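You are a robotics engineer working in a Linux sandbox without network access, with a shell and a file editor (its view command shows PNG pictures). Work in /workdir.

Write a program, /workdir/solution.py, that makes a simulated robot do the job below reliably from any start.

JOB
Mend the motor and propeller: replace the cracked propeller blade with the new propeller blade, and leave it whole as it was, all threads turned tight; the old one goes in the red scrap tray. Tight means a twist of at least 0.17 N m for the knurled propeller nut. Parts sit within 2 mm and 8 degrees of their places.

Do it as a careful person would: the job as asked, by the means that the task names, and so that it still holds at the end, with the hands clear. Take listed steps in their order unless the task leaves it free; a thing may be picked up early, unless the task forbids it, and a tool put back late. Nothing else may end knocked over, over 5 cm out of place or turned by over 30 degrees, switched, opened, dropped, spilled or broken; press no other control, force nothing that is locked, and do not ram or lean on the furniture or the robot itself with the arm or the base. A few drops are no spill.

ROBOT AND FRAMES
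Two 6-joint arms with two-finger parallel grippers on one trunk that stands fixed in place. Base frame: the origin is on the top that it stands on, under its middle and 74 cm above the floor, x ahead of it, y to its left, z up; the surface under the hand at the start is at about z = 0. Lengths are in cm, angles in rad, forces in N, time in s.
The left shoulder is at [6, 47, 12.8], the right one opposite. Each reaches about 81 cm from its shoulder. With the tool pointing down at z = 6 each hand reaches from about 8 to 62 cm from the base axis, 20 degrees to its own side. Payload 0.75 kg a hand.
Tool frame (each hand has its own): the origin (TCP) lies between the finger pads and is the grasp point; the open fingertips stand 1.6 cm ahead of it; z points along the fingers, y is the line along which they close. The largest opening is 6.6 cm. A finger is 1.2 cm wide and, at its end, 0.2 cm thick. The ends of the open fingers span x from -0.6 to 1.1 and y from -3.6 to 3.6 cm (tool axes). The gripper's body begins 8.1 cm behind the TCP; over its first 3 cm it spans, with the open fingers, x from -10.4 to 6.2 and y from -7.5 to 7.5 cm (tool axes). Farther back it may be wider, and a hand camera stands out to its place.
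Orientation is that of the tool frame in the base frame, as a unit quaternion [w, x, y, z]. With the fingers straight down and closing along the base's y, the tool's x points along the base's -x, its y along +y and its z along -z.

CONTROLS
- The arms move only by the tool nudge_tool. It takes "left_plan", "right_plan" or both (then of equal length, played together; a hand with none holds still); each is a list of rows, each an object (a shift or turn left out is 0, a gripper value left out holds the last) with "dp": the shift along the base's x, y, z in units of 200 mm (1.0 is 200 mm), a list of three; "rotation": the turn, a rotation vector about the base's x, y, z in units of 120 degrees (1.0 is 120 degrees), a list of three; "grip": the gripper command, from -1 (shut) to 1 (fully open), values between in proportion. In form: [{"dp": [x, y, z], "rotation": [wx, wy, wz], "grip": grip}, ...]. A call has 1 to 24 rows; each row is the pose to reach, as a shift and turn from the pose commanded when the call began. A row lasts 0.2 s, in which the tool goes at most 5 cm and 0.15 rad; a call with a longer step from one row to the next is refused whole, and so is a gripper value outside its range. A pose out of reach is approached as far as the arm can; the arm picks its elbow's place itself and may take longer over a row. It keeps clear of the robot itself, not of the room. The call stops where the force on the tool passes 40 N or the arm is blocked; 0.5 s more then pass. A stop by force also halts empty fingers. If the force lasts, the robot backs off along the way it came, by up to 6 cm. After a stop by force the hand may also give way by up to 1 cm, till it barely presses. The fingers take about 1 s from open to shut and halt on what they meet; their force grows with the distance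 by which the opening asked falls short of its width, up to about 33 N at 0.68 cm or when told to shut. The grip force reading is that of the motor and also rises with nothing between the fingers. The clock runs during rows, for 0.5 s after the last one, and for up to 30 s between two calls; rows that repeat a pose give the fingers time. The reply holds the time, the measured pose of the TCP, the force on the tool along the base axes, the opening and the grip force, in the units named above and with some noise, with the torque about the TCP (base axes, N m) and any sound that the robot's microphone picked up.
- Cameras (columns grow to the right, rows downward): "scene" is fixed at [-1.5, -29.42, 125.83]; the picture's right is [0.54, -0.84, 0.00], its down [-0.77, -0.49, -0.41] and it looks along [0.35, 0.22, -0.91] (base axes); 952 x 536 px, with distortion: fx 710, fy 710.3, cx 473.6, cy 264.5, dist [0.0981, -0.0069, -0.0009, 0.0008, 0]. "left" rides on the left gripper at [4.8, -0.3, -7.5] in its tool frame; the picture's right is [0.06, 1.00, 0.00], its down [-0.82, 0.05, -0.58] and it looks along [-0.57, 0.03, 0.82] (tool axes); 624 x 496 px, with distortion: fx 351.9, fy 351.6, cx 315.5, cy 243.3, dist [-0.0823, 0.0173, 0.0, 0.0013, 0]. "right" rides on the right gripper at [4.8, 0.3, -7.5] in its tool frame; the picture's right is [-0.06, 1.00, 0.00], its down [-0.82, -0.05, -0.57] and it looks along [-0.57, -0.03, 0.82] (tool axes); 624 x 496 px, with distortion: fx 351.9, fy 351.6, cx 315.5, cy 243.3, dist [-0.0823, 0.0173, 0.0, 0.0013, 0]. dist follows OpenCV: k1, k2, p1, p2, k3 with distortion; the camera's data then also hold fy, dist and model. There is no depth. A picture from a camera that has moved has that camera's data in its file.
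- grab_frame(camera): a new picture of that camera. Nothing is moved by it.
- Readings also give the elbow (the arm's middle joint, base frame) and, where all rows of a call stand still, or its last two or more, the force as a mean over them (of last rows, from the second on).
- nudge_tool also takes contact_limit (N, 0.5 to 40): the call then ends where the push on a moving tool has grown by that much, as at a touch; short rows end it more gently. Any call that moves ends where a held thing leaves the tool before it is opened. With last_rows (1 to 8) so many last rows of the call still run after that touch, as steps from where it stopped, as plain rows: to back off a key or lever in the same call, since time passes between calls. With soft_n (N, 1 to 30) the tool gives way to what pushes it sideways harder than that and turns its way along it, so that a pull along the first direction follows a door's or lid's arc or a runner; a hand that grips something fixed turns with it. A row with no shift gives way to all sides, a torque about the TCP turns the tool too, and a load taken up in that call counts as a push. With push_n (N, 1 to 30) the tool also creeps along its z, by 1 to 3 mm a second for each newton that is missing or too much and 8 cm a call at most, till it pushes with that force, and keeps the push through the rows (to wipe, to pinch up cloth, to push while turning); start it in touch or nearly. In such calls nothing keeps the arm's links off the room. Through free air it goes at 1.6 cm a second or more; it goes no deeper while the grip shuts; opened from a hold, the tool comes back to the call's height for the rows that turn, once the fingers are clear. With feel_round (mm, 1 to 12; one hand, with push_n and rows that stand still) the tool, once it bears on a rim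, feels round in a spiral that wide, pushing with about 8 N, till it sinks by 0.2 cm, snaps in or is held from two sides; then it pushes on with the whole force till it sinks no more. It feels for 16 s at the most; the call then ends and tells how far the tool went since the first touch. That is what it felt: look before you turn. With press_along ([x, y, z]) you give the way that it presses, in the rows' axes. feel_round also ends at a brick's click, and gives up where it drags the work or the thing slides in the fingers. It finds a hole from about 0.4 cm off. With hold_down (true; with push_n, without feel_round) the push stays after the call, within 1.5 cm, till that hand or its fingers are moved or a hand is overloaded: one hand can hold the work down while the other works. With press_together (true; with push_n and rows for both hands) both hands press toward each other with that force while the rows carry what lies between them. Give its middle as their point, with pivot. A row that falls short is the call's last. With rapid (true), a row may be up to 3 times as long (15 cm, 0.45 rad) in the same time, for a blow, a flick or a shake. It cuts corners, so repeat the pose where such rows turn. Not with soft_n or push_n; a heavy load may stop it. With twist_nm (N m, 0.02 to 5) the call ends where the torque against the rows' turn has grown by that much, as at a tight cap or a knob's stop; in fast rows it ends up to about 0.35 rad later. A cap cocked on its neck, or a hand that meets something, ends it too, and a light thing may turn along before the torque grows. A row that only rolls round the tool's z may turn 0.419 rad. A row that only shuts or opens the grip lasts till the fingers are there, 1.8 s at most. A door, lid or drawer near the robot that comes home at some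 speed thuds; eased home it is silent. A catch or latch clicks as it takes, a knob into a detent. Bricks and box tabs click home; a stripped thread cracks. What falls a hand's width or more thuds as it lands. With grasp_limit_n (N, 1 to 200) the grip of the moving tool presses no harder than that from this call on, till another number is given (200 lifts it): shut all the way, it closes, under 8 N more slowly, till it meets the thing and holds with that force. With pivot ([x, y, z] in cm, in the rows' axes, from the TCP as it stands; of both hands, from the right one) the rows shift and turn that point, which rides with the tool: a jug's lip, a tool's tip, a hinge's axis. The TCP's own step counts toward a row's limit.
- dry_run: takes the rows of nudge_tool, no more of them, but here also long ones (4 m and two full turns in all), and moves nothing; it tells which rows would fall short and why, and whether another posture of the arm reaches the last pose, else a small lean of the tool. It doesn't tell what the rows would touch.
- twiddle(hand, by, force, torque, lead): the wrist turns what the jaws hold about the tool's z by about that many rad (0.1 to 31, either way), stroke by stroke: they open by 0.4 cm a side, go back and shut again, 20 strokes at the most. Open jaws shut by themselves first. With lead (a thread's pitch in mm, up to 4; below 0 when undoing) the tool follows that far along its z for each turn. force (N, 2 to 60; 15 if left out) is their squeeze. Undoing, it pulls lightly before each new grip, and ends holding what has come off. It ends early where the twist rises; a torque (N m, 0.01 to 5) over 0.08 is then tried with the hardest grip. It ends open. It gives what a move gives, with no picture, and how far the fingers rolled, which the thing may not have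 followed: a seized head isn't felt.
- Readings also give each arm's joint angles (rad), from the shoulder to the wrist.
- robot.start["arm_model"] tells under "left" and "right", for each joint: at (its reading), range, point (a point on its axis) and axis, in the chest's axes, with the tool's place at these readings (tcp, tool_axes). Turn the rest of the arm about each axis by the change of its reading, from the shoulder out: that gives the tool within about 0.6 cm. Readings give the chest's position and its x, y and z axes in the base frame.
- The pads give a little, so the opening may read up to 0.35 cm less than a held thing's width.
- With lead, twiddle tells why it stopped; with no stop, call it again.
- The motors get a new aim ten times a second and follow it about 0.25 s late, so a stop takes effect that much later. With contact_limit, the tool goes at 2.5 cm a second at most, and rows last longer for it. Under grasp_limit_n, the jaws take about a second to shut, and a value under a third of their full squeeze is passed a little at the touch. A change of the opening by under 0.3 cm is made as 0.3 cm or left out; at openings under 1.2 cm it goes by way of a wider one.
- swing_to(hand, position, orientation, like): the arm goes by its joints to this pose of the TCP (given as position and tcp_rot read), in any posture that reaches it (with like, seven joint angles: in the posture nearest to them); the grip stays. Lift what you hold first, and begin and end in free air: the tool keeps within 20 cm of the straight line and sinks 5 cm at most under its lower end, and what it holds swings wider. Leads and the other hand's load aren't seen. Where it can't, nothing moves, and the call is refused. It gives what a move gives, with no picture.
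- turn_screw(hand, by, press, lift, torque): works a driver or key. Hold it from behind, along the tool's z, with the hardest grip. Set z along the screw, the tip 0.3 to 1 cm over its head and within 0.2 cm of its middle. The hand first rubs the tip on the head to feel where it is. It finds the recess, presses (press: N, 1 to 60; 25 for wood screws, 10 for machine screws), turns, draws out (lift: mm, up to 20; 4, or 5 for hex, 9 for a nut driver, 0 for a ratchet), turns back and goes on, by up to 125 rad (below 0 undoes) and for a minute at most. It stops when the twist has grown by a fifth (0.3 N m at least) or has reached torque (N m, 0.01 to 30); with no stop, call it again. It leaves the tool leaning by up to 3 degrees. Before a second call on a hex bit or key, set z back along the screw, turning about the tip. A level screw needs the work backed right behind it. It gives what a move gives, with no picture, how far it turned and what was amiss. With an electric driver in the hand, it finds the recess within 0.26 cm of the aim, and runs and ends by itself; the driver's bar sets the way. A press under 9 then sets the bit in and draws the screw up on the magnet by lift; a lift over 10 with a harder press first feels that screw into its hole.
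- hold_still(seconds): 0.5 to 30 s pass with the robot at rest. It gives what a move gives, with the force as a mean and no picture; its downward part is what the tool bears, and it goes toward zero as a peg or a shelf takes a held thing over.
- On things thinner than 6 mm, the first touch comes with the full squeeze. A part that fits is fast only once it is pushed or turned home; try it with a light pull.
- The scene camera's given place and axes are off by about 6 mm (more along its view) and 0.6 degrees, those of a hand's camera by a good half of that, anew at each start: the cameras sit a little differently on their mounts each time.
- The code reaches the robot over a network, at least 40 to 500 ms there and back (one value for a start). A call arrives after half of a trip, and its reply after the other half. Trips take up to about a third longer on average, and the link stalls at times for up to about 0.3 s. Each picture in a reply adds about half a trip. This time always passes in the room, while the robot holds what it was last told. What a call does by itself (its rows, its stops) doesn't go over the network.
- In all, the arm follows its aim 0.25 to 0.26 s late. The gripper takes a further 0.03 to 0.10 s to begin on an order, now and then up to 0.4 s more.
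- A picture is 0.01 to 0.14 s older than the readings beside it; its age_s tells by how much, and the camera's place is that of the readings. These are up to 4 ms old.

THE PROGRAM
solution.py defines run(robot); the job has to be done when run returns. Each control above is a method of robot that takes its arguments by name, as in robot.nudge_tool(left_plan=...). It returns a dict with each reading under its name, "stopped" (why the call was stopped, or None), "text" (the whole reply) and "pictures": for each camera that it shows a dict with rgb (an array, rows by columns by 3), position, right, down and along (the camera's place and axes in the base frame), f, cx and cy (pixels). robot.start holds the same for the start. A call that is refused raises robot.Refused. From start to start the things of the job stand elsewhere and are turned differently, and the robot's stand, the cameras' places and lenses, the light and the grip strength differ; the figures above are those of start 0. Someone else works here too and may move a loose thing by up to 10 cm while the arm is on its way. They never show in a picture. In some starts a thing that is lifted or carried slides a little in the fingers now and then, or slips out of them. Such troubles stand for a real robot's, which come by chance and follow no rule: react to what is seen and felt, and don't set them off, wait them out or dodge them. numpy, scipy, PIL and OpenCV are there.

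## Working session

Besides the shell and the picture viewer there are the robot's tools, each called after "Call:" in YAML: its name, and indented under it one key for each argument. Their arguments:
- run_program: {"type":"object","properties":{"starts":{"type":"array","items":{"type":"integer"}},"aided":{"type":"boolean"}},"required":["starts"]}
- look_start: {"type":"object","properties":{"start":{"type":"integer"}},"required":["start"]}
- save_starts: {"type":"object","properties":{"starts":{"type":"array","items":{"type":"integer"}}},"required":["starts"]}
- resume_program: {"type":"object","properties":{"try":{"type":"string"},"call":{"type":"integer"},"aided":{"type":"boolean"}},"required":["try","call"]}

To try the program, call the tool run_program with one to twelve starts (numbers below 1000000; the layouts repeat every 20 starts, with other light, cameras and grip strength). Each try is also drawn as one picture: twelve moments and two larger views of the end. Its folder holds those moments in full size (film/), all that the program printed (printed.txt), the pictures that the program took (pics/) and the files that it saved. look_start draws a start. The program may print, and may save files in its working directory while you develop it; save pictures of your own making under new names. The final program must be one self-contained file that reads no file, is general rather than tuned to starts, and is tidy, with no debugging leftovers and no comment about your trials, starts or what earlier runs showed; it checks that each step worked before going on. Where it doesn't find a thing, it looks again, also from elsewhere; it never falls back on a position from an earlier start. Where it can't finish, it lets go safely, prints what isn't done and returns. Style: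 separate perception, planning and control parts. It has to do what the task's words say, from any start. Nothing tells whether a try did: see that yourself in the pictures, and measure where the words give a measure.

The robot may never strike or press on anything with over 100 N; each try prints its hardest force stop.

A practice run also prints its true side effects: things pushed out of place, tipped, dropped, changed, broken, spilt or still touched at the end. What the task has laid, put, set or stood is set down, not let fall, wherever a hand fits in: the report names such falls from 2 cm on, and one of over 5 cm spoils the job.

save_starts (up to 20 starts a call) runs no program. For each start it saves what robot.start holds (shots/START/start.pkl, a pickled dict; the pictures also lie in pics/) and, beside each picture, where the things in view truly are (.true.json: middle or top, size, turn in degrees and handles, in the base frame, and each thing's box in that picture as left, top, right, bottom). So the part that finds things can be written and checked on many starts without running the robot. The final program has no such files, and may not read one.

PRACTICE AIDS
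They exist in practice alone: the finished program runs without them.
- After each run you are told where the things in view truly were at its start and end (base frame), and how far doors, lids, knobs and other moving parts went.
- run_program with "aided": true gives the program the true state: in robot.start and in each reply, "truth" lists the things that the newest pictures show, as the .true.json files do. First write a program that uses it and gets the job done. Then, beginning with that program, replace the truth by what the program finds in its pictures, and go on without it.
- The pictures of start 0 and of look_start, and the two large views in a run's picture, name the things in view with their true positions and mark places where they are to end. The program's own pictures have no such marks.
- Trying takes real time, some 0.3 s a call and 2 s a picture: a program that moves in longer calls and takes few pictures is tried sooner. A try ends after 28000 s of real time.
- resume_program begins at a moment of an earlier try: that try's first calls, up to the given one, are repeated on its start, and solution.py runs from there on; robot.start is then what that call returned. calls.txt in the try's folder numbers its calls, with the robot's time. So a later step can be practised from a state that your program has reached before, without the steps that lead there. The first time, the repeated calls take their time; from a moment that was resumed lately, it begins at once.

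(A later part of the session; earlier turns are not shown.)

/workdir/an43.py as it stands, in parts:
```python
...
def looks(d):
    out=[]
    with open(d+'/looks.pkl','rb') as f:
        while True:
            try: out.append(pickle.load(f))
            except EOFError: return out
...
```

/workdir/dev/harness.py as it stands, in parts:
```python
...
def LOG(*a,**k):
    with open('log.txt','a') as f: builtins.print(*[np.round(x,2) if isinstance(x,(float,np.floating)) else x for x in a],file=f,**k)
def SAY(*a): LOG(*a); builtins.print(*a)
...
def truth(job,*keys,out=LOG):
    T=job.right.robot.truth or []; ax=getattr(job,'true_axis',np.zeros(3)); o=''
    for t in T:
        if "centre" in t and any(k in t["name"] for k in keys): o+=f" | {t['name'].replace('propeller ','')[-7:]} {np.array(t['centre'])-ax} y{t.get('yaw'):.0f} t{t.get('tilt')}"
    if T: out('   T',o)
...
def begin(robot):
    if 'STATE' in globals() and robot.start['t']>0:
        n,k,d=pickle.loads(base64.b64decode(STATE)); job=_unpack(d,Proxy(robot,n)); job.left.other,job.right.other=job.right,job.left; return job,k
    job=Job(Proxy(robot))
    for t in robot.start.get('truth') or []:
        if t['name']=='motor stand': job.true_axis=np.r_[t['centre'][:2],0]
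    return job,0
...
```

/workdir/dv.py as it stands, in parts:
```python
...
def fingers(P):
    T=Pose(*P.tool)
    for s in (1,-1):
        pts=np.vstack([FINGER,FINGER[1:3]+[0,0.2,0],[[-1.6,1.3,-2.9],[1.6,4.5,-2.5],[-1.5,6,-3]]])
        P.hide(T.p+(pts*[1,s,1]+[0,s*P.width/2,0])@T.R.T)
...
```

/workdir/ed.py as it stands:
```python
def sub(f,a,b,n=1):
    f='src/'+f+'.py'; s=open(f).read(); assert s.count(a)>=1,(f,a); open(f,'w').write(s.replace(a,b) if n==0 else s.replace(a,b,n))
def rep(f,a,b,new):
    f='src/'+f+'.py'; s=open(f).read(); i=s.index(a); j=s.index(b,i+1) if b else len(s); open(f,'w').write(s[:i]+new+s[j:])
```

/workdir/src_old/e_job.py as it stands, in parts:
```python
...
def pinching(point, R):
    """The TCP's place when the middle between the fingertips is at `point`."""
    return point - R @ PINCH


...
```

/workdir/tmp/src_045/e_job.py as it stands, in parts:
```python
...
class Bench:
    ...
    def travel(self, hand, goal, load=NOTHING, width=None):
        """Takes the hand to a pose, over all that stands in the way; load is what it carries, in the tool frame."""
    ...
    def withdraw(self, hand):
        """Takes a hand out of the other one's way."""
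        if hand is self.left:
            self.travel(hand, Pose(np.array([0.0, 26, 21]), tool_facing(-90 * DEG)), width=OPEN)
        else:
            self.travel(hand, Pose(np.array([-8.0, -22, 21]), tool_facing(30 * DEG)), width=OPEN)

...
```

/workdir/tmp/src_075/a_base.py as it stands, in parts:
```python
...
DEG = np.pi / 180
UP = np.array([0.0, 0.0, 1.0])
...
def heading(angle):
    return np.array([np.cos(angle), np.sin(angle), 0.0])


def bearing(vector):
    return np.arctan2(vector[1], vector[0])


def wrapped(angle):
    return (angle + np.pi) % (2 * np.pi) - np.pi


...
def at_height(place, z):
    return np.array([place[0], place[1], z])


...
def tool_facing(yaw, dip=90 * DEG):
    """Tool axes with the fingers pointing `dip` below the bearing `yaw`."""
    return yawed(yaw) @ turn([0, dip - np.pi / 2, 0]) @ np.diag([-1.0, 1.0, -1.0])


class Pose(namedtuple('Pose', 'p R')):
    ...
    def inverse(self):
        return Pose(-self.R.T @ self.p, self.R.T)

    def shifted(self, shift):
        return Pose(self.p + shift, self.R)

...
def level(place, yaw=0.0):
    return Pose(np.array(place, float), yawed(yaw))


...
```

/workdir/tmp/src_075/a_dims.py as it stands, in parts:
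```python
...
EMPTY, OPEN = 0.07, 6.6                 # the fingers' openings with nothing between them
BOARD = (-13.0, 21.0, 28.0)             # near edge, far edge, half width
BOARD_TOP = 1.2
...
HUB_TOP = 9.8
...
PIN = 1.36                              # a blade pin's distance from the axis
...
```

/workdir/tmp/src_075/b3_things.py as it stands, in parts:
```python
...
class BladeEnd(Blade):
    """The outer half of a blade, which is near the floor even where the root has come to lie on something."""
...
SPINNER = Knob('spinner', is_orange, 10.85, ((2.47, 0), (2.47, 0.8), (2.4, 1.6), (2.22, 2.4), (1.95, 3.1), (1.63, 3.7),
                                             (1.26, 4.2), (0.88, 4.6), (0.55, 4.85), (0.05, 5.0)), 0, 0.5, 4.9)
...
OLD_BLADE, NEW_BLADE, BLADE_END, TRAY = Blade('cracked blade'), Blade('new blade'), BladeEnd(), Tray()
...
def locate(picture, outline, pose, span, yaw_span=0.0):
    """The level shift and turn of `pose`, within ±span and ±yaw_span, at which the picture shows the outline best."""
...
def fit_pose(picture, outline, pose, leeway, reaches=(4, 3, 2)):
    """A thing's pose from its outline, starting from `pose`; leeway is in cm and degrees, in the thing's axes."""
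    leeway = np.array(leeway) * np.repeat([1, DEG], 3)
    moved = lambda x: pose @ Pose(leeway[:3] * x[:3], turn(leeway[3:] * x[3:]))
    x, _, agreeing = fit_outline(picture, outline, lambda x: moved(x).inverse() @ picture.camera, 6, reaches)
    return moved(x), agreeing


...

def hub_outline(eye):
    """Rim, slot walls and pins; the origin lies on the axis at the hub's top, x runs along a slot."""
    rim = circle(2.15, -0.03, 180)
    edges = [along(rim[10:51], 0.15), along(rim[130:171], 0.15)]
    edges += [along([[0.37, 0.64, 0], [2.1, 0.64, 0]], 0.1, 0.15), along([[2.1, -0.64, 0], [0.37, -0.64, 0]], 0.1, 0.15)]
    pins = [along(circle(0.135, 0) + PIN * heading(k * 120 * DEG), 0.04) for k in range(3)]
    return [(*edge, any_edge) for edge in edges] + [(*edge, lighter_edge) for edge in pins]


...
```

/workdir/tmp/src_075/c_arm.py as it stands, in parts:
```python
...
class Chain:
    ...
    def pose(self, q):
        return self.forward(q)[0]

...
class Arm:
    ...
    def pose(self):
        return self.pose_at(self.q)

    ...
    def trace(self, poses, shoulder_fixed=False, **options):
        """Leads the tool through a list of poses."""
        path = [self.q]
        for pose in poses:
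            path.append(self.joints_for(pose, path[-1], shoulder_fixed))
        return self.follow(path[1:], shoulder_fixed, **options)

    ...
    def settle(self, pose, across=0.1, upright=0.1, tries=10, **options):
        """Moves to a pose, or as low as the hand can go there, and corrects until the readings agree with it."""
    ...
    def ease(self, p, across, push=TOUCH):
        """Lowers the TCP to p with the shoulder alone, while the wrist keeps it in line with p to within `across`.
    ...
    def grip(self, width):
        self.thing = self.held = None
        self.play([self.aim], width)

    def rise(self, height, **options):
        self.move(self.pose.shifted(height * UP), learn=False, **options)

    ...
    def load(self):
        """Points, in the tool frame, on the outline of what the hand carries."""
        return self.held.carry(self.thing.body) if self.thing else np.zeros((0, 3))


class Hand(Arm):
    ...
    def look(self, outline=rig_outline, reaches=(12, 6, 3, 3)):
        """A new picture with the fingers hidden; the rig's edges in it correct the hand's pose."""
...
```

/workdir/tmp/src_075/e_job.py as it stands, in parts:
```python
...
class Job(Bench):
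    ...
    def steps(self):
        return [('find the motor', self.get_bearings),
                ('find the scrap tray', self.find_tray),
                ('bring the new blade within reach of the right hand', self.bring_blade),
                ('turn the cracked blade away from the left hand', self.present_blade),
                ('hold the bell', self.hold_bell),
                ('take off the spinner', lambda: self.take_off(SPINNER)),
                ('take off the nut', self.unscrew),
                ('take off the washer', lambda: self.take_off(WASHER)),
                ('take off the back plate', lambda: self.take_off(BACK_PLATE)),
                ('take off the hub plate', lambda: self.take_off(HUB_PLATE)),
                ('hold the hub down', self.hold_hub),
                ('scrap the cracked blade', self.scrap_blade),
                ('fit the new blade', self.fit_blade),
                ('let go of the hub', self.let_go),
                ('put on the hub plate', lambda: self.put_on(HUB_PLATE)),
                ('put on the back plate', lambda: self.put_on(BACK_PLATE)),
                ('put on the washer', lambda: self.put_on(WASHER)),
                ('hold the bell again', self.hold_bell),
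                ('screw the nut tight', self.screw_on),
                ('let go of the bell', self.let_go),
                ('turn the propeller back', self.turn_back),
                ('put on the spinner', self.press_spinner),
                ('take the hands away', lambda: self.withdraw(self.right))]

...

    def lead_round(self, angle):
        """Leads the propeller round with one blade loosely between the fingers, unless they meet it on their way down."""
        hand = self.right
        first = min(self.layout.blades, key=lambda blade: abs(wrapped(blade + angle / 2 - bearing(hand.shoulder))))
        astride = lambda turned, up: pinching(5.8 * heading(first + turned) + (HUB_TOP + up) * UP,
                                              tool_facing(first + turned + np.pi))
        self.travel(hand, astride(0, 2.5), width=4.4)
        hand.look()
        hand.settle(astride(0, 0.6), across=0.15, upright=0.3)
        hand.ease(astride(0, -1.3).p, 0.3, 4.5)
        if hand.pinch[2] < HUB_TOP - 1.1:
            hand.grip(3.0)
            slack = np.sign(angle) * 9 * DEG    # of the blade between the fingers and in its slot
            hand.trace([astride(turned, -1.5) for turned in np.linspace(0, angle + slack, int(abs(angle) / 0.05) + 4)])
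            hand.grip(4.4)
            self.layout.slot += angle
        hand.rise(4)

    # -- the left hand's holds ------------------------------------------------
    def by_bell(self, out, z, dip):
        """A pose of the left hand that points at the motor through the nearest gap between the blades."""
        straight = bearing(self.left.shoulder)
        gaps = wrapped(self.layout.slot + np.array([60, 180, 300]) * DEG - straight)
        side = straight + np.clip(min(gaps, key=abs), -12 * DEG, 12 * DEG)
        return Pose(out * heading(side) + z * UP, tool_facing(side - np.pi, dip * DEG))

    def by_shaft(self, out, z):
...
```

```bash
cd /workdir && cat > an53.py <<'E'
import pickle,sys,glob,re,numpy as np,collections
np.set_printoptions(suppress=True,precision=2)
def items(f):
    with open(f,'rb') as fl:
        while True:
            try: yield pickle.load(fl)
            except EOFError: return
names=['motor stand','black cross mount','copper wound stator','red motor bell','grey propeller hub','white spinner back plate']
acc=collections.defaultdict(list)
for d in sum([sorted(glob.glob('runs/'+r+'*')) for r in sys.argv[1:]],[]):
    steps=[(int(m[1]),int(m[2])) for m in re.finditer(r'^\[(\d+)\].*#(\d+)',open(d+'/log.txt').read(),re.M)]
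    first=None;per={}
    for L in items(d+'/looks.pkl'):
        k=max(s for s,n in steps if n<L['n'])
        T={t['name']:np.array(t['centre'][:2]) for t in L['truth'] or [] if 'centre' in t}
        if first is None and 'motor stand' in T: first=T['motor stand']
        for n in names:
            if n in T and first is not None and np.linalg.norm(T[n]-first)<1: per[k,n]=T[n]-first
    for key,v in per.items(): acc[key].append(v)
for k in range(23):
    print(k,' '.join(f"{n[-6:]} {np.mean(acc[k,n],0)}" for n in names if acc[k,n]))
E
python3 an53.py 074 070; cat src/b2_rig.py
```

```text
0  stand [0. 0.]  mount [0. 0.] r bell [0. 0.] er hub [0. 0.]  plate [0. 0.]
1  stand [0. 0.]  mount [0. 0.] r bell [0. 0.] er hub [0. 0.]  plate [0. 0.]
2  stand [0. 0.]  mount [0. 0.] r bell [0. 0.] er hub [0. 0.]  plate [0. 0.]
3  stand [0. 0.]  mount [0. 0.] r bell [0.05 0.  ] er hub [0.05 0.  ]  plate [0.05 0.  ]
4  stand [0. 0.]  mount [0. 0.] stator [0. 0.] r bell [ 0.03 -0.  ] er hub [ 0.03 -0.  ]  plate [ 0.03 -0.  ]
5  stand [0. 0.]  mount [0. 0.] stator [-0.02  0.03] r bell [-0.01  0.03] er hub [-0.01  0.03]  plate [-0.01  0.02]
6  stand [-0.01  0.  ]  mount [-0.03  0.06] stator [-0.07  0.08] r bell [-0.08  0.05] er hub [-0.07  0.05]  plate [-0.04  0.03]
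7  stand [-0.01  0.02]  mount [-0.03  0.08] stator [-0.07  0.08] r bell [-0.1   0.07] er hub [-0.09  0.06]  plate [-0.06  0.04]
8  stand [-0.01  0.04]  mount [-0.03  0.08] stator [-0.07  0.09] r bell [-0.09  0.06] er hub [-0.07  0.05]  plate [-0.06  0.06]
9  stand [-0.01  0.05]  mount [-0.03  0.09] stator [-0.07  0.09] r bell [-0.07  0.05] er hub [-0.06  0.04]
10  stand [-0.01  0.06]  mount [-0.03  0.09] r bell [-0.08  0.08] er hub [-0.08  0.07]
11  stand [-0.03  0.08]  mount [-0.06  0.1 ] r bell [-0.12  0.17] er hub [-0.13  0.15]
12  stand [-0.04  0.07]  mount [-0.06  0.09] r bell [-0.12  0.17] er hub [-0.14  0.17]
13  stand [-0.03  0.09]  mount [-0.06  0.1 ] r bell [-0.04  0.1 ] er hub [-0.07  0.12]
14  stand [-0.04  0.08]  mount [-0.06  0.09] r bell [-0.09  0.09] er hub [-0.1   0.09]
15  stand [-0.04  0.09]  mount [-0.06  0.09] r bell [-0.11  0.07] er hub [-0.12  0.07]  plate [-0.13  0.05]
16  stand [-0.04  0.09]  mount [-0.06  0.09] r bell [-0.08  0.09] er hub [-0.08  0.1 ]  plate [-0.07  0.09]
17  stand [-0.04  0.09]  mount [-0.06  0.09] stator [-0.08  0.09] r bell [-0.08  0.08] er hub [-0.08  0.09]  plate [-0.08  0.09]
18  stand [-0.1   0.14]  mount [-0.12  0.15] stator [-0.15  0.17] r bell [-0.21  0.2 ] er hub [-0.2   0.18]  plate [-0.2   0.15]
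19 
20  stand [-0.11  0.15]  mount [-0.13  0.16] stator [-0.14  0.18] r bell [-0.2  0.2] er hub [-0.21  0.22]  plate [-0.21  0.21]
21  stand [-0.11  0.15]  mount [-0.13  0.17] stator [-0.14  0.2 ] r bell [-0.15  0.24] er hub [-0.17  0.25]  plate [-0.17  0.26]
22 
# ---------------------------------------------------------------------------
# Perception: the hand cameras and the rig
# ---------------------------------------------------------------------------
def given_mount(side):
    """The hand camera's pose in the tool frame as the robot gives it."""
    sign = 1 if side == 'left' else -1
    ahead = unit(np.array([-0.574, 0.035 * sign, 0.818]))
    right = unit(np.cross(np.cross(ahead, [0.06 * sign, 0.998, 0.0]), ahead))
    return Pose(np.array([4.8, -0.3 * sign, -7.5]), np.array([right, np.cross(ahead, right), ahead]).T)


def find_mount(picture, side, width):
    """The camera's true seat on the hand, from the outline of the open fingers."""
    edges = []
    for sign in (1, -1):
        points, directions = along(FINGER * [1, sign, 1] + [0, sign * width / 2, 0], 0.15, 0.2)
        use = points[:, 2] > np.where(points[:, 0] > 0.5, -0.9, -2.1)
        edges.append((points[use], -sign * directions[use], finger_edge))
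    place, axes = given_mount(side)
    camera = lambda x: Pose(place + 0.3 * x[:3], turn(0.25 * DEG * x[3:]) @ axes)
    x, _, agreeing = fit_outline(picture, lambda eye: edges, camera, 6, (35, 20, 8, 4, 3))
    return camera(x) if agreeing.min() > 0.5 else None


def finger_bodies(width):
    """Corners, in the tool frame, of two bodies that hold all that the camera sees of the fingers."""
    corners = np.vstack([FINGER, FINGER[1:3] + [0, 0.2, 0], [[1.6, 4.5, -2.5], [-1.5, 9, -3], [-3.0, 0.85, -6.3], [-3.0, 9, -6.3]]])
    return [(corners + [0, width / 2, 0]) * [1, sign, 1] for sign in (1, -1)]


def rig_bodies(bearings, top):
    """Corners of the bodies that hold the stand, the motor and the blades on it."""
    blades = [level(np.zeros(3), angle).carry(np.vstack([oblong(11, 3.8, z, 7) for z in (8.0, 10.2)])) for angle in bearings]
    return [np.vstack([oblong(10, 12, z) for z in (BOARD_TOP, 3.2)]), np.vstack([circle(2.6, z, 12) for z in (3, top)])] + blades


def rig_outline(eye):
    points, directions = along(oblong(9.72, 11.72, 3.17), 0.2, 0.5)
    far = ((eye - points) * np.cross(directions, UP)).sum(1) < -0.3
    return [(*along(oblong(33.92, 56.0, BOARD_TOP, 4.0), 0.7, 0.5), board_edge), (points[far], directions[far], stand_edge)]


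def fresh_rig_outline(eye):
    """The rig before any work, with the spinner in its place."""
    points, directions = silhouette(SPINNER.profile, eye - SPINNER.seat * UP, 0.3)
    return rig_outline(eye) + [(points + SPINNER.seat * UP, directions, edge_of(is_orange))]


def bell_outline(eye):
    """The rig with the rims of the motor bell's two red rings, as it looks from the side."""
    edges = []
    for radius, z, sense in [(2.1, 5.05, -1), (2.1, 6.75, 1), (1.9, 7.7, -1)][:3 if eye[2] > 8.2 else 2]:
        points, directions = along(circle(radius, z), 0.15)
        near = (unit(points * [1, 1, 0]) * unit((eye - points) * [1, 1, 0])).sum(1) > 0.3
        edges.append((points[near], sense * directions[near], red_edge))
    points, directions = silhouette(((2.1, 5.2), (2.1, 6.6)), eye, 0.1)
    upright = abs(directions[:, 2]) > 0.9
    return rig_outline(eye) + edges + [(points[upright], directions[upright], darker_edge)]


def ring_mean(values, inner, outer, cell):
    """For each cell of a plan view, the mean of the values in a ring round it."""
    steps = np.arange(-int(outer / cell), int(outer / cell) + 1) * cell
    radius = np.hypot(*np.meshgrid(steps, steps))
    ring = ((radius >= inner) & (radius <= outer)).astype(np.float32)
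    return cv2.filter2D(values.astype(np.float32), -1, ring / ring.sum(), borderType=cv2.BORDER_CONSTANT)


def find_rig(picture, middle, half):
    """Roughly where the motor's axis is: an orange spinner above a blue stand."""
    points, tone, shown = picture.plan_view(at_height(middle, 12.5), half, 0.25)
    orange = ring_mean(is_orange(tone) * shown, 0, 2.6, 0.25)
    _, tone, shown = picture.plan_view(at_height(middle, 3.2), half, 0.25)
    score = orange * ramp(ring_mean(is_blue(tone) * shown, 3.0, 5.5, 0.25), 0.0, 0.25)
    return at_height(points.reshape(-1, 3)[score.argmax()], 0) if score.max() > 0.3 else None


def find_blades(picture):
    """The bearings of the rotor's three blades, from their yellow tips, or None."""
    bearings, fan = np.arange(360) * DEG, np.array([heading(angle) for angle in np.arange(360) * DEG])
    pixels = picture.project(np.linspace(10.6, 11.2, 5)[:, None, None] * fan + 9.4 * UP)
    yellow = (is_yellow(picture.tone(picture.colours(pixels))) * picture.shows(pixels)).mean(0)
    tips = np.convolve(np.tile(yellow.reshape(3, 120).sum(0), 3), np.hanning(9), 'same')[120:240]
    return bearings[tips.argmax()::120] if tips.max() > 3 else None


def find_cracked(picture):
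    """The bearing of the rotor blade that shows white cracks, or None."""
    streaks, blades = {}, find_blades(picture)
    if blades is None:
        return None
    for angle in blades:
        foil = np.stack(np.meshgrid(np.arange(3.5, 9.8, 0.04), np.arange(-0.6, 0.6, 0.04), [9.5]), -1)[:, :, 0]
        pixels = picture.project(foil @ yawed(angle).T)
        light = picture.tone(picture.colours(pixels))[2].astype(np.float32)
        thin = cv2.morphologyEx(light, cv2.MORPH_TOPHAT, np.ones((1, 13)))
        streaks[wrapped(angle)] = ((thin > 0.25) * picture.shows(pixels)).mean()
    cracked, other = sorted(streaks, key=streaks.get, reverse=True)[:2]
    return cracked if streaks[cracked] > max(0.05, 1.6 * streaks[other]) else None
```

```bash
cd /workdir && cat body.py; cat ed.py; cat src/b4_plan.py
```

```text
def run(robot):
    drive(robot,99,lambda job,k: truth(job,'ller blade','propeller hub','bell') if k in (2,9,11,12,14,16,21) else None)
def sub(f,a,b,n=1):
    f='src/'+f+'.py'; s=open(f).read(); assert s.count(a)>=1,(f,a); open(f,'w').write(s.replace(a,b) if n==0 else s.replace(a,b,n))
def rep(f,a,b,new):
    f='src/'+f+'.py'; s=open(f).read(); i=s.index(a); j=s.index(b,i+1) if b else len(s); open(f,'w').write(s[:i]+new+s[j:])
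# ---------------------------------------------------------------------------
# Planning
# ---------------------------------------------------------------------------
def hand_body(width):
    """Points, in the tool frame, on the outside of a hand with this opening."""
    fingers = [[x, side * (width / 2 + out), z] for side in (1, -1)
               for z, thickness, ends in ((1.6, 0.3, (-0.2, 0.9)), (0.0, 0.9, (-0.7, 1.2)), (-2.5, 2.0, (-1.6, 1.6)),
                                          (-6.0, 4.2, (-2.0, 2.0)))
               for x in ends for out in (0, thickness)]
    palm = [[x, y, -8.1] for x in np.linspace(-11, 6.2, 8) for y in np.linspace(-7.5, 7.5, 7) if abs(y) < 4 or abs(x) < 4.5]
    camera = [[x, y, -6.3] for x in (3.0, 5.0, 7.0) for y in (-2.2, 0, 2.2)]
    return np.array(fingers + palm + camera)


def best_of(options, merit, fit):
    """The option of the highest merit among those that are fit."""
    for option in sorted(options, key=merit, reverse=True):
        if fit(option):
            return option
    raise NoRoom('there is no room for the hand')


class Layout:
    """What stands where, and the places and ways that follow from it."""

    def __init__(self):
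        self.slot = np.pi           # bearing of the blade that is to be replaced
        self.gap = False            # whether its slot is empty
        self.motor_top = SPINNER.seat + SPINNER.height
        self.places = {}            # poses of the things that lie on the board

    @property
    def blades(self):
        """The bearings of the blades on the hub."""
        return self.slot + np.array([120, 240] if self.gap else [0, 120, 240]) * DEG

    def note(self, thing, pose):
        self.places[thing] = level(pose.p, pose.yaw if len(thing.yaws) > 1 else 0.0)

    def in_tray(self, points):
        return TRAY in self.places and np.all(
            np.abs(self.places[TRAY].inverse().carry(points)[..., :2]) < [TRAY.LENGTH / 2, TRAY.WIDTH / 2])

    def floor_under(self, thing, pose):
        """The height of what the thing lies on: tray, board or table."""
        place = pose.carry([thing.middle, 0, 0])
        if thing is not TRAY and self.in_tray(place):
            return BOARD_TOP + TRAY.FLOOR
        return BOARD_TOP * float(BOARD[0] < place[0] < BOARD[1] and abs(place[1]) < BOARD[2])

    def obstacles(self, hand, ignore=None):
        """Points on the upper outlines of all that may be in this hand's way."""
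        blades = [level(PIN * heading(angle) + 9.9 * UP, angle).carry(NEW_BLADE.body) for angle in self.blades]
        rig = [along(oblong(10, 12, 3.2), 1.0)[0], circle(2.5, self.motor_top - 1.5, 12), [self.motor_top * UP]]
        robot = [hand.rig.inverse().carry(circle(5, 9, 16)), hand.other.pose.carry(hand_body(hand.other.width))]
        things = [pose.carry(thing.body) for thing, pose in self.places.items() if thing is not ignore]
        return np.vstack(rig + blades + robot + things)

    def room(self, points, obstacles, above=0.8):
        """The least level distance from the points to an obstacle that they do not clear by `above`."""
        gaps = np.linalg.norm(points[:, None, :2] - obstacles[:, :2], axis=2)
        return np.where(points[:, None, 2] < obstacles[:, 2] + above, gaps, 99).min()

    def route(self, hand, goal):
        """The lowest pair of poses, over the hand and over the goal, between which the hand can swing."""
        obstacles, body = self.obstacles(hand), np.vstack([hand_body(hand.width), hand.load])
        for height in np.arange(5, self.motor_top + 5):
            ends = [hand.within_reach(pose.shifted(max(height - pose.carry(PINCH)[2], 0) * UP)) for pose in (hand.pose, goal)]
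            first, last = map(hand.posture_for, ends)
            way = (hand.pose_at(first + share * (last - first)) for share in np.linspace(0.05, 0.95, 19))
            if all(self.room(pose.carry(body), obstacles, 1.3) > 2.5 for pose in way):
                break
        return ends

    def lies_free(self, hand, blade):
        """Whether a blade is known to lie in the tray, or with its root clear of all that it could be leaning on."""
        if blade not in self.places:
            return False
        body = self.places[blade].carry(blade.body)
        return self.in_tray(body) or self.room(body[blade.body[:, 0] < 2.5] - 2 * UP, self.obstacles(hand, blade)) > 1.5

    def way_out(self, hand, tool):
        """The shift of a blade, with the fingers at its outer half, that gives it the most room."""
        obstacles, end = self.obstacles(hand, BLADE_END), self.places[BLADE_END]
        fingers, body = tool.carry(hand_body(BLADE_END.width)), end.carry(BLADE_END.body) - 2 * UP
        shifts = [far * heading(end.yaw + turned * DEG) for far in (2, 3, 4, 5, 6) for turned in range(-90, 91, 15)]
        return best_of(shifts, lambda shift: min(self.room(body + shift, obstacles), 2.2) - 0.05 * np.linalg.norm(shift),
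                       lambda shift: hand.reaches(tool.shifted(shift)) and all(
                           self.room(fingers + share * shift, obstacles) > 0.7 for share in np.linspace(0.2, 1, 5)))

    def grasp_for(self, hand, thing, options):
        """The first of these sets of arguments for thing.grasp that leaves the hand room."""
        obstacles, body, pose = self.obstacles(hand, thing), hand_body(thing.opening), self.places[thing]
        room = lambda option: self.room(thing.grasp(pose, *option).carry(body), obstacles)
        return best_of(options, lambda option: min(room(option), 1.2) - 0.02 * options.index(option),
                       lambda option: room(option) > 0.4 and hand.reaches(thing.grasp(pose, *option)))

    def parking(self, hand, yaw):
        """The tool's pose that sets the carried thing on a free spot on the hand's side of the motor, far ones first."""
        obstacles, body, side = self.obstacles(hand), hand_body(hand.thing.opening), np.sign(hand.shoulder[1])
        edge = hand.thing.width / 2 + 1.5
        tools = [level([x, side * y, BOARD_TOP + hand.thing.origin], yaw) @ hand.held.inverse()
                 for x in np.arange(BOARD[0] + edge, 10) for y in np.arange(BOARD[2] - edge, 9, -1)]

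        def merit(tool):
            fingers = self.room(tool.carry(body), obstacles)
            beside = self.room(tool.carry(hand.load) - 3 * UP, obstacles)
            return min(fingers, beside - 0.5, 2.0) - 0.01 * np.linalg.norm(tool.p[:2] - [BOARD[0], side * BOARD[2]])
        on_board = lambda x, y, _: BOARD[0] + 1.2 < x and abs(y) < BOARD[2] - 1.2
        return best_of(tools, merit, lambda tool: all(on_board(*point) for point in tool.carry(hand.load)) and hand.reaches(tool))

    def scrapping(self, hand):
        """The tool's pose at which the carried blade lies in the tray."""
        obstacles, body = self.obstacles(hand), np.vstack([hand_body(OLD_BLADE.opening), hand.load])
        tools = [self.places[TRAY] @ level(np.zeros(3), end)
                 @ level([shift - 4.8, side, TRAY.FLOOR + OLD_BLADE.origin], slant) @ hand.held.inverse()
                 for end in (0, np.pi) for shift in (-0.6, 0, 0.6) for side in (-1, 0, 1) for slant in (-0.1, 0, 0.1)]

        def merit(tool):
            leaning = hand.within_reach(tool)
            lean = np.linalg.norm(turn_of(leaning.R @ tool.R.T))
            return min(self.room(leaning.carry(body), obstacles), 1.3) - 3 * lean - 0.01 * np.linalg.norm(tool.p - hand.shoulder)
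        return hand.within_reach(best_of(tools, merit, lambda tool: hand.reaches(hand.within_reach(tool))))

    def laying(self, hand, poses, taker, grasp):
        """The tool's pose that lays the carried blade at one of these poses, from where `taker` can lift it by this grasp."""
        obstacles, body = self.obstacles(hand), hand_body(NEW_BLADE.opening)
        tools = lambda pose: (pose @ hand.held.inverse(), NEW_BLADE.grasp(pose, *grasp))

        def merit(index):
            points = np.vstack([tool.carry(body) for tool in tools(poses[index])] + [poses[index].carry(NEW_BLADE.body)])
            return min(self.room(points, obstacles), 2.2) - 0.001 * index
        best = best_of(range(len(poses)), merit,
                       lambda index: all(arm.reaches(tool, 0.07) for arm, tool in zip((hand, taker), tools(poses[index]))))
        return tools(poses[best])[0]

    def hand_over(self, hand, grasp):
        """Lays the blade on the board's near left, where both hands reach it."""
        poses = [level([BOARD[0] + x, y, BOARD_TOP + NEW_BLADE.origin], yaw * DEG)
                 for y in np.arange(7, 15) for x in np.arange(2.5, 7) for yaw in (45, 60)]
        return self.laying(hand, poses, hand.other, grasp)

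    def store(self, hand, grasp):
        """Lays the blade on the table before the board's right half, well away from the propeller."""
        poses = [level([BOARD[0] - x, -y, NEW_BLADE.origin], -90 * DEG) for x in (4, 5) for y in np.arange(13, 26)]
        return self.laying(hand, poses, hand, grasp)

    def stations(self, hand, guess):
        """Poses from which the hand's camera sees the board and the table by it, those that show `guess` first."""
        views = [(np.array([x, y, 0]), yaw) for yaw in (0, np.pi / 2, -np.pi / 2, np.pi)
                 for x in np.arange(-22, 21, 6) for y in np.arange(-30, 31, 7.5)]
        obstacles, body, used = self.obstacles(hand), np.vstack([hand_body(hand.width), hand.load]), []
        for place, yaw in sorted(views, key=lambda view: np.linalg.norm(view[0][:2] - guess[:2])):
            pose = pinching(place - 4 * heading(yaw) + (self.motor_top + 3) * UP, tool_facing(yaw))
            if (all(np.linalg.norm(place - other) > 8 for other in used) and hand.reaches(pose)
                    and self.room(pose.carry(body), obstacles, 1.5) > 3):
                used.append(place)
                yield place, pose
```

```bash
cd /workdir && python3 - <<'E'
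exec(open('ed.py').read())
rep('e_job',"    def lead_round(self, angle):","    # -- the left hand's holds",'''    def lead_round(self, angle):
        """Leads the propeller round with one blade loosely between the fingers."""
        hand = self.right
        first = min(self.layout.blades, key=lambda blade: abs(wrapped(blade + angle / 2 - bearing(hand.shoulder))))
        self.travel(hand, astride(first, 5.8, 2.5), width=FORK)
        hand.look()
        if self.straddle(hand, astride(first, 5.8, -1.3)):
            hand.grip(3.0)
            slack = np.sign(angle) * 10.4 * DEG     # of the blade between the fingers and in its slot
            turns = np.linspace(0, angle + slack, int(abs(angle) / 0.05) + 4)
            hand.trace([astride(first + turned, 5.8, -1.5) for turned in turns])
            hand.grip(FORK)
            self.layout.slot += angle
        hand.rise(4)

    @staticmethod
    def straddle(hand, tool):
        """Lowers the open fingers on both sides of a blade to this pose; returns False if they meet it on their way."""
        hand.settle(tool.shifted(1.9 * UP), across=0.15, upright=0.3)
        hand.ease(tool.p, 0.3, 4.5)
        return hand.pose.p[2] < tool.p[2] + 0.2

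''')
open('src/e_job.py','r+').write(open('src/e_job.py').read().rstrip('\n')+'''

    def straighten_blades(self):
        """The blades have play in their slots; each is brought back into line by the hand that is nearer to it."""
        blades = self.first_slot + np.array([0, 120, 240]) * DEG
        for hand in (self.right, self.left):
            for blade in blades:
                if (hand.shoulder - hand.other.shoulder) @ heading(blade) > 0:
                    self.withdraw(hand.other)
                    self.straighten(hand, blade)

    def straighten(self, hand, blade):
        """Closes the fingers loosely on a blade, with their middle at this bearing, till it is seen to point that way."""
        lead = 0.0
        for attempt in range(3):
            self.travel(hand, astride(blade, 9.2, 2.5), width=FORK)
            axis, aside = find_blade_line(hand.look(), blade)
            if abs(aside) < 0.08:
                return
            lead -= np.clip(aside, -0.15, 0.15) * (attempt > 0)
            tool = astride(blade, 9.2, -1.3).shifted(axis + lead * heading(blade + np.pi / 2))
            if self.straddle(hand, tool):
                hand.settle(tool, across=0.08, upright=0.3)
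                hand.grip(2.1)
                hand.grip(FORK)
            hand.rise(4)


''')
sub('e_job',"""                ('take the hands away', lambda: self.withdraw(self.right))]""","""                ('straighten the blades', self.straighten_blades),
                ('take the left hand away', lambda: self.withdraw(self.left)),
                ('take the right hand away', lambda: self.withdraw(self.right))]""")
sub('a_dims',"BOARD = (","FORK = 4.4                              # the opening with which they go down on both sides of a blade\nBOARD = (")
sub('b4_plan','''def best_of(''','''def astride(blade, out, up):
    """The tool's pose, facing the motor, with the fingertips this far out and this high over the blade of this bearing."""
    return pinching(out * heading(blade) + (HUB_TOP + up) * UP, tool_facing(blade + np.pi))


def best_of(''')
sub('b3_things','''def hub_outline(eye):''','''def find_blade_line(picture, angle):
    """The foot of the whole propeller's axis, and how far a blade's outer half lies to the left of this bearing from it."""
    spinner = locate(picture, SPINNER.outline, level(SPINNER.seat * UP), 0.4)
    axis = at_height(fit_pose(picture, SPINNER.outline, spinner, (0.15, 0.15, 0.1, 0.5, 0.5, 0.01))[0].p, 0)
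    line = level(axis, angle) @ level([PIN + BladeEnd.OUT, 0, HUB_TOP - 0.1])
    end = locate(picture, BLADE_END.outline, line, 0.6, 3 * DEG)
    end = fit_pose(picture, BLADE_END.outline, end, (0.2, 0.2, 0.1, 2, 1, 2))[0]
    return axis, (line.inverse() @ end).p[1]


def hub_outline(eye):''')
E
cat >> dev/harness.py <<'E'
_fbl=find_blade_line
def find_blade_line(P,a):
    r=_fbl(P,a); LOG('     line',round(np.degrees(a)),r[0],float(r[1])); return r
E
cp body.py body_drive.py; cat > body.py <<'E'
def run(robot):
    job,_=begin(robot); r=job.right.robot; S=job.steps()
    for k in (0,3,4,19,20,22,23,24):
        LOG(f'[{k}] {S[k][0]} #{r.n} t{r.t:.0f}'); job.attempt(S[k][1])
        if k==0: job.hub=level([0,0,0])
        if k in (20,22):
            truth(job,'ller blade','propeller hub','bell',out=SAY)
E
./mk.sh; tail -5 src/e_job.py | cat -A | tail -4
```

```text
                hand.grip(FORK)$
            hand.rise(4)$
$
$
```

Call:
run_program:
  starts: [164,165,166,167]
  aided: true

```text
start 164: the program ran to its end; ended at 177 s after 125 calls; force stops 0; side effects: none; picture: runs/076_start164/film.png
truly, at the start (base frame, cm): black cross mount middle [33.0, -1.5, 4.8], turned -90.0 degrees; red motor bell middle [33.0, -1.5, 8.8], turned -90.0 degrees; silver drive collar middle [33.0, -1.5, 8.2], turned -90.0 degrees; grey propeller hub middle [33.0, -1.5, 9.2], turned -180.0 degrees; propeller blade middle [41.5, 16.4, 1.5], turned -90.0 degrees; propeller blade middle [36.1, -6.8, 9.3], turned -60.0 degrees; propeller blade middle [36.1, 3.8, 9.3], turned 60.0 degrees; blue hub plate middle [33.0, -1.5, 10.1], turned -90.0 degrees; white spinner back plate middle [33.0, -1.5, 10.9], turned -90.0 degrees; orange spinner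 middle [33.0, -1.5, 13.3], turned -90.0 degrees; cracked propeller blade middle [26.9, -1.5, 9.3], turned 180.0 degrees; red scrap tray top [35.5, -15.7, 1.6], turned 18.0 degrees; motor stand middle [33.0, -1.5, 3.0], turned -90.0 degrees; red scrap tray middle [35.5, -15.7, 2.3], turned -162.0 degrees; motor building board middle [37.0, -1.5, 0.6], turned -90.0 degrees; motor leaflet middle [66.0, -5.2, 13.3], turned -90.0 degrees
truly, at the end (base frame, cm): black cross mount middle [33.0, -1.5, 4.8], turned -90.0 degrees; red motor bell middle [33.0, -1.4, 8.8], turned -90.0 degrees; silver drive collar middle [33.0, -1.4, 8.2], turned -90.0 degrees; grey propeller hub middle [33.0, -1.4, 9.2], turned 180.0 degrees; propeller blade middle [41.5, 16.4, 1.5], turned -90.0 degrees; propeller blade middle [36.0, -6.8, 9.3], turned -61.0 degrees; propeller blade middle [36.1, 3.9, 9.3], turned 60.0 degrees; blue hub plate middle [33.0, -1.4, 10.1], turned -90.0 degrees; white spinner back plate middle [33.0, -1.4, 10.9], turned -90.0 degrees; orange spinner middle [33.0, -1.4, 13.3], turned -90.0 degrees; cracked propeller blade middle [26.9, -1.4, 9.3], turned 180.0 degrees; red scrap tray top [35.5, -15.7, 1.6], turned 18.0 degrees; red scrap tray middle [35.5, -15.7, 2.3], turned -162.0 degrees; blue club t-shirt middle [30.1, -48.2, 5.3], its own corners (two of the hem, then the upper outer ends) [[42.1, -46.1, 5.5], [41.7, -52.6, 5.0], [33.0, -55.2, 5.1], [33.5, -41.0, 5.3]], the middle of its top edge [42.6, -48.2, 4.9], 27% lying open; motor stand middle [33.0, -1.5, 3.0], turned -90.0 degrees; folded blue t-shirt middle [31.0, -48.8, 3.1], turned -89.0 degrees
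   T  | or bell [0.  0.1 8.8] y-91 t0 | rey hub [0.  0.1 9.2] y179 t0 | blade [ 8.5 17.9  1.5] y-90 t5 | blade [ 3.  -5.3  9.3] y-61 t1 | blade [3.  5.4 9.3] y62 t1 | d blade [-6.1  0.3  9.3] y177 t1
   T  | or bell [0.  0.1 8.8] y-90 t0 | rey hub [0.  0.1 9.2] y180 t0 | blade [ 8.5 17.9  1.5] y-90 t5 | blade [ 3.  -5.3  9.3] y-61 t1 | blade [3.1 5.4 9.3] y60 t1 | d blade [-6.1  0.1  9.3] y180 t1

start 165: the program ran to its end; ended at 216 s after 162 calls; force stops 0; side effects: none; picture: runs/076_start165/film.png
truly, at the start (base frame, cm): black cross mount middle [33.0, -1.5, 4.8], turned -90.0 degrees; red motor bell middle [33.0, -1.5, 8.8], turned -90.0 degrees; silver drive collar middle [33.0, -1.5, 8.2], turned -90.0 degrees; grey propeller hub middle [33.0, -1.5, 9.2], turned 180.0 degrees; propeller blade middle [41.5, 16.4, 1.5], turned -90.0 degrees; propeller blade middle [36.1, -6.8, 9.3], turned -60.0 degrees; propeller blade middle [36.1, 3.8, 9.3], turned 60.0 degrees; blue hub plate middle [33.0, -1.5, 10.1], turned -90.0 degrees; white spinner back plate middle [33.0, -1.5, 10.9], turned -90.0 degrees; orange spinner middle [33.0, -1.5, 13.3], turned -90.0 degrees; cracked propeller blade middle [26.9, -1.5, 9.3], turned 180.0 degrees; red scrap tray top [45.8, -6.3, 1.6], turned -91.0 degrees; motor stand middle [33.0, -1.5, 3.0], turned -90.0 degrees; motor building board middle [37.0, -1.5, 0.6], turned -90.0 degrees; red scrap tray middle [45.8, -6.3, 2.3], turned 89.0 degrees; motor leaflet middle [66.2, -0.1, 13.3], turned -90.0 degrees
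truly, at the end (base frame, cm): black cross mount middle [33.0, -1.5, 4.8], turned -90.0 degrees; red motor bell middle [32.9, -1.5, 8.8], turned -91.0 degrees; silver drive collar middle [32.9, -1.5, 8.2], turned -91.0 degrees; grey propeller hub middle [32.9, -1.5, 9.2], turned 179.0 degrees; propeller blade middle [41.5, 16.4, 1.5], turned -90.0 degrees; propeller blade middle [36.0, -6.8, 9.3], turned -60.0 degrees; propeller blade middle [36.0, 3.8, 9.3], turned 60.0 degrees; blue hub plate middle [32.9, -1.5, 10.1], turned -91.0 degrees; white spinner back plate middle [32.9, -1.5, 10.9], turned -91.0 degrees; orange spinner middle [32.9, -1.5, 13.3], turned -91.0 degrees; cracked propeller blade middle [26.8, -1.4, 9.3], turned 180.0 degrees; red scrap tray top [45.8, -6.3, 1.6], turned -91.0 degrees; blue club t-shirt middle [30.0, -48.2, 5.3], its own corners (two of the hem, then the upper outer ends) [[42.1, -46.1, 5.5], [41.7, -52.6, 5.0], [33.0, -55.3, 5.1], [33.5, -41.0, 5.3]], the middle of its top edge [42.6, -48.2, 4.9], 27% lying open; motor stand middle [33.0, -1.5, 3.0], turned -90.0 degrees; folded blue t-shirt middle [31.0, -48.8, 3.1], turned -89.0 degrees; folded blue t-shirt middle [31.8, -48.3, 1.0], turned -91.0 degrees
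   T  | or bell [-0.1  0.   8.8] y-91 t0 | rey hub [-0.1  0.   9.2] y179 t0 | blade [ 8.5 17.9  1.5] y-90 t5 | blade [ 2.9 -5.4  9.3] y-61 t1 | blade [2.9 5.4 9.3] y61 t1 | d blade [-6.2  0.3  9.3] y177 t1
   T  | or bell [-0.1  0.   8.8] y-91 t0 | rey hub [-0.1  0.   9.2] y179 t0 | blade [ 8.5 17.9  1.5] y-90 t5 | blade [ 3.  -5.3  9.3] y-60 t1 | blade [3.  5.3 9.3] y60 t1 | d blade [-6.2  0.1  9.3] y180 t1

start 166: the program ran to its end; ended at 179 s after 135 calls; force stops 0; side effects: none; picture: runs/076_start166/film.png
truly, at the start (base frame, cm): black cross mount middle [33.0, -1.5, 4.8], turned -90.0 degrees; red motor bell middle [33.0, -1.5, 8.8], turned -90.0 degrees; silver drive collar middle [33.0, -1.5, 8.2], turned -90.0 degrees; grey propeller hub middle [33.0, -1.5, 9.2], turned 180.0 degrees; propeller blade middle [41.5, 16.4, 1.5], turned -90.0 degrees; propeller blade middle [36.1, -6.8, 9.3], turned -60.0 degrees; propeller blade middle [36.1, 3.8, 9.3], turned 60.0 degrees; white spinner back plate middle [33.0, -1.5, 10.9], turned -90.0 degrees; orange spinner middle [33.0, -1.5, 13.3], turned -90.0 degrees; cracked propeller blade middle [26.9, -1.5, 9.3], turned -180.0 degrees; red scrap tray top [45.5, -20.5, 1.6], turned 90.0 degrees; motor stand middle [33.0, -1.5, 3.0], turned -90.0 degrees; motor building board middle [37.0, -1.5, 0.6], turned -90.0 degrees; red scrap tray middle [45.5, -20.5, 2.3], turned -90.0 degrees; motor leaflet middle [67.3, -6.6, 13.3], turned -90.0 degrees; blue club t-shirt middle [30.0, -48.2, 5.3], its own corners (two of the hem, then the upper outer ends) [[42.1, -46.1, 5.5], [41.7, -52.6, 5.0], [33.0, -55.3, 5.1], [33.5, -41.0, 5.3]], the middle of its top edge [42.6, -48.2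, 4.9], 27% lying open
truly, at the end (base frame, cm): black cross mount middle [33.0, -1.5, 4.8], turned -90.0 degrees; red motor bell middle [32.9, -1.5, 8.8], turned -90.0 degrees; silver drive collar middle [32.9, -1.5, 8.2], turned -90.0 degrees; grey propeller hub middle [32.9, -1.5, 9.2], turned -180.0 degrees; propeller blade middle [41.5, 16.4, 1.5], turned -90.0 degrees; propeller blade middle [35.9, -6.8, 9.3], turned -61.0 degrees; propeller blade middle [36.0, 3.8, 9.3], turned 60.0 degrees; blue hub plate middle [32.9, -1.5, 10.1], turned -90.0 degrees; white spinner back plate middle [32.9, -1.5, 10.9], turned -90.0 degrees; orange spinner middle [32.9, -1.5, 13.3], turned -90.0 degrees; cracked propeller blade middle [26.8, -1.5, 9.3], turned -180.0 degrees; red scrap tray top [45.5, -20.5, 1.6], turned 90.0 degrees; red scrap tray middle [45.5, -20.5, 2.3], turned -90.0 degrees; blue club t-shirt middle [30.0, -48.2, 5.3], its own corners (two of the hem, then the upper outer ends) [[42.1, -46.1, 5.5], [41.7, -52.6, 5.0], [33.0, -55.3, 5.1], [33.5, -41.0, 5.3]], the middle of its top edge [42.6, -48.2, 4.9], 27% lying open; motor stand middle [33.0, -1.5, 3.0], turned -90.0 degrees; folded blue t-shirt middle [31.0, -48.8, 3.1], turned -89.0 degrees
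   T  | or bell [-0.1  0.   8.8] y-90 t0 | rey hub [-0.1  0.   9.2] y180 t0 | blade [ 8.5 17.9  1.5] y-90 t5 | blade [ 2.9 -5.3  9.3] y-61 t1 | blade [2.8 5.4 9.3] y62 t1 | d blade [-6.2  0.3  9.3] y177 t1
   T  | or bell [-0.1  0.   8.8] y-90 t0 | rey hub [-0.1  0.   9.2] y-180 t0 | blade [ 8.5 17.9  1.5] y-90 t5 | blade [ 2.9 -5.3  9.3] y-61 t1 | blade [3.  5.3 9.3] y60 t1 | d blade [-6.2  0.   9.3] y-180 t1

start 167: the program ran to its end; ended at 170 s after 126 calls; force stops 0; side effects: none; picture: runs/076_start167/film.png
truly, at the start (base frame, cm): black cross mount middle [33.0, -1.5, 4.8], turned -90.0 degrees; red motor bell middle [33.0, -1.5, 8.8], turned -90.0 degrees; silver drive collar middle [33.0, -1.5, 8.2], turned -90.0 degrees; grey propeller hub middle [33.0, -1.5, 9.2], turned 180.0 degrees; propeller blade middle [41.5, 16.4, 1.5], turned -90.0 degrees; propeller blade middle [36.1, -6.8, 9.3], turned -60.0 degrees; propeller blade middle [36.1, 3.8, 9.3], turned 60.0 degrees; white spinner back plate middle [33.0, -1.5, 10.9], turned -90.0 degrees; orange spinner middle [33.0, -1.5, 13.3], turned -90.0 degrees; cracked propeller blade middle [26.9, -1.5, 9.3], turned 180.0 degrees; red scrap tray top [36.8, -14.8, 1.6], turned -176.0 degrees; motor stand middle [33.0, -1.5, 3.0], turned -90.0 degrees; red scrap tray middle [36.8, -14.8, 2.3], turned 4.0 degrees; motor building board middle [37.0, -1.5, 0.6], turned -90.0 degrees; motor leaflet middle [66.2, -1.7, 13.3], turned -90.0 degrees; blue club t-shirt middle [30.0, -48.2, 5.3], its own corners (two of the hem, then the upper outer ends) [[42.1, -46.1, 5.5], [41.7, -52.6, 5.0], [33.0, -55.3, 5.1], [33.5, -41.0, 5.3]], the middle of its top edge [42.6, -48.2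, 4.9], 27% lying open
truly, at the end (base frame, cm): black cross mount middle [33.0, -1.5, 4.8], turned -90.0 degrees; red motor bell middle [33.0, -1.5, 8.8], turned -91.0 degrees; silver drive collar middle [33.0, -1.5, 8.2], turned -91.0 degrees; grey propeller hub middle [33.0, -1.5, 9.2], turned 179.0 degrees; propeller blade middle [41.5, 16.4, 1.5], turned -90.0 degrees; propeller blade middle [36.0, -6.8, 9.3], turned -59.0 degrees; propeller blade middle [36.0, 3.8, 9.3], turned 60.0 degrees; blue hub plate middle [33.0, -1.5, 10.1], turned -91.0 degrees; white spinner back plate middle [33.0, -1.5, 10.9], turned -91.0 degrees; orange spinner middle [33.0, -1.5, 13.3], turned -91.0 degrees; cracked propeller blade middle [26.8, -1.4, 9.3], turned 179.0 degrees; red scrap tray top [36.8, -14.8, 1.6], turned -176.0 degrees; red scrap tray middle [36.8, -14.8, 2.3], turned 4.0 degrees; blue club t-shirt middle [30.0, -48.2, 5.3], its own corners (two of the hem, then the upper outer ends) [[42.1, -46.1, 5.5], [41.7, -52.6, 5.0], [33.0, -55.3, 5.1], [33.5, -41.0, 5.3]], the middle of its top edge [42.6, -48.2, 4.9], 27% lying open; motor stand middle [33.0, -1.5, 3.0], turned -90.0 degrees; folded blue t-shirt middle [31.0, -48.8, 3.1], turned -89.0 degrees
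   T  | or bell [0.  0.  8.8] y-91 t0 | rey hub [0.  0.  9.2] y179 t0 | blade [ 8.5 17.9  1.5] y-90 t5 | blade [ 2.8 -5.4  9.3] y-62 t1 | blade [3.1 5.3 9.3] y60 t1 | d blade [-6.1  0.4  9.3] y176 t1
   T  | or bell [0.  0.  8.8] y-91 t0 | rey hub [0.  0.  9.2] y179 t0 | blade [ 8.5 17.9  1.5] y-90 t5 | blade [ 3.  -5.3  9.3] y-59 t1 | blade [3.  5.3 9.3] y60 t1 | d blade [-6.2  0.1  9.3] y179 t1
```

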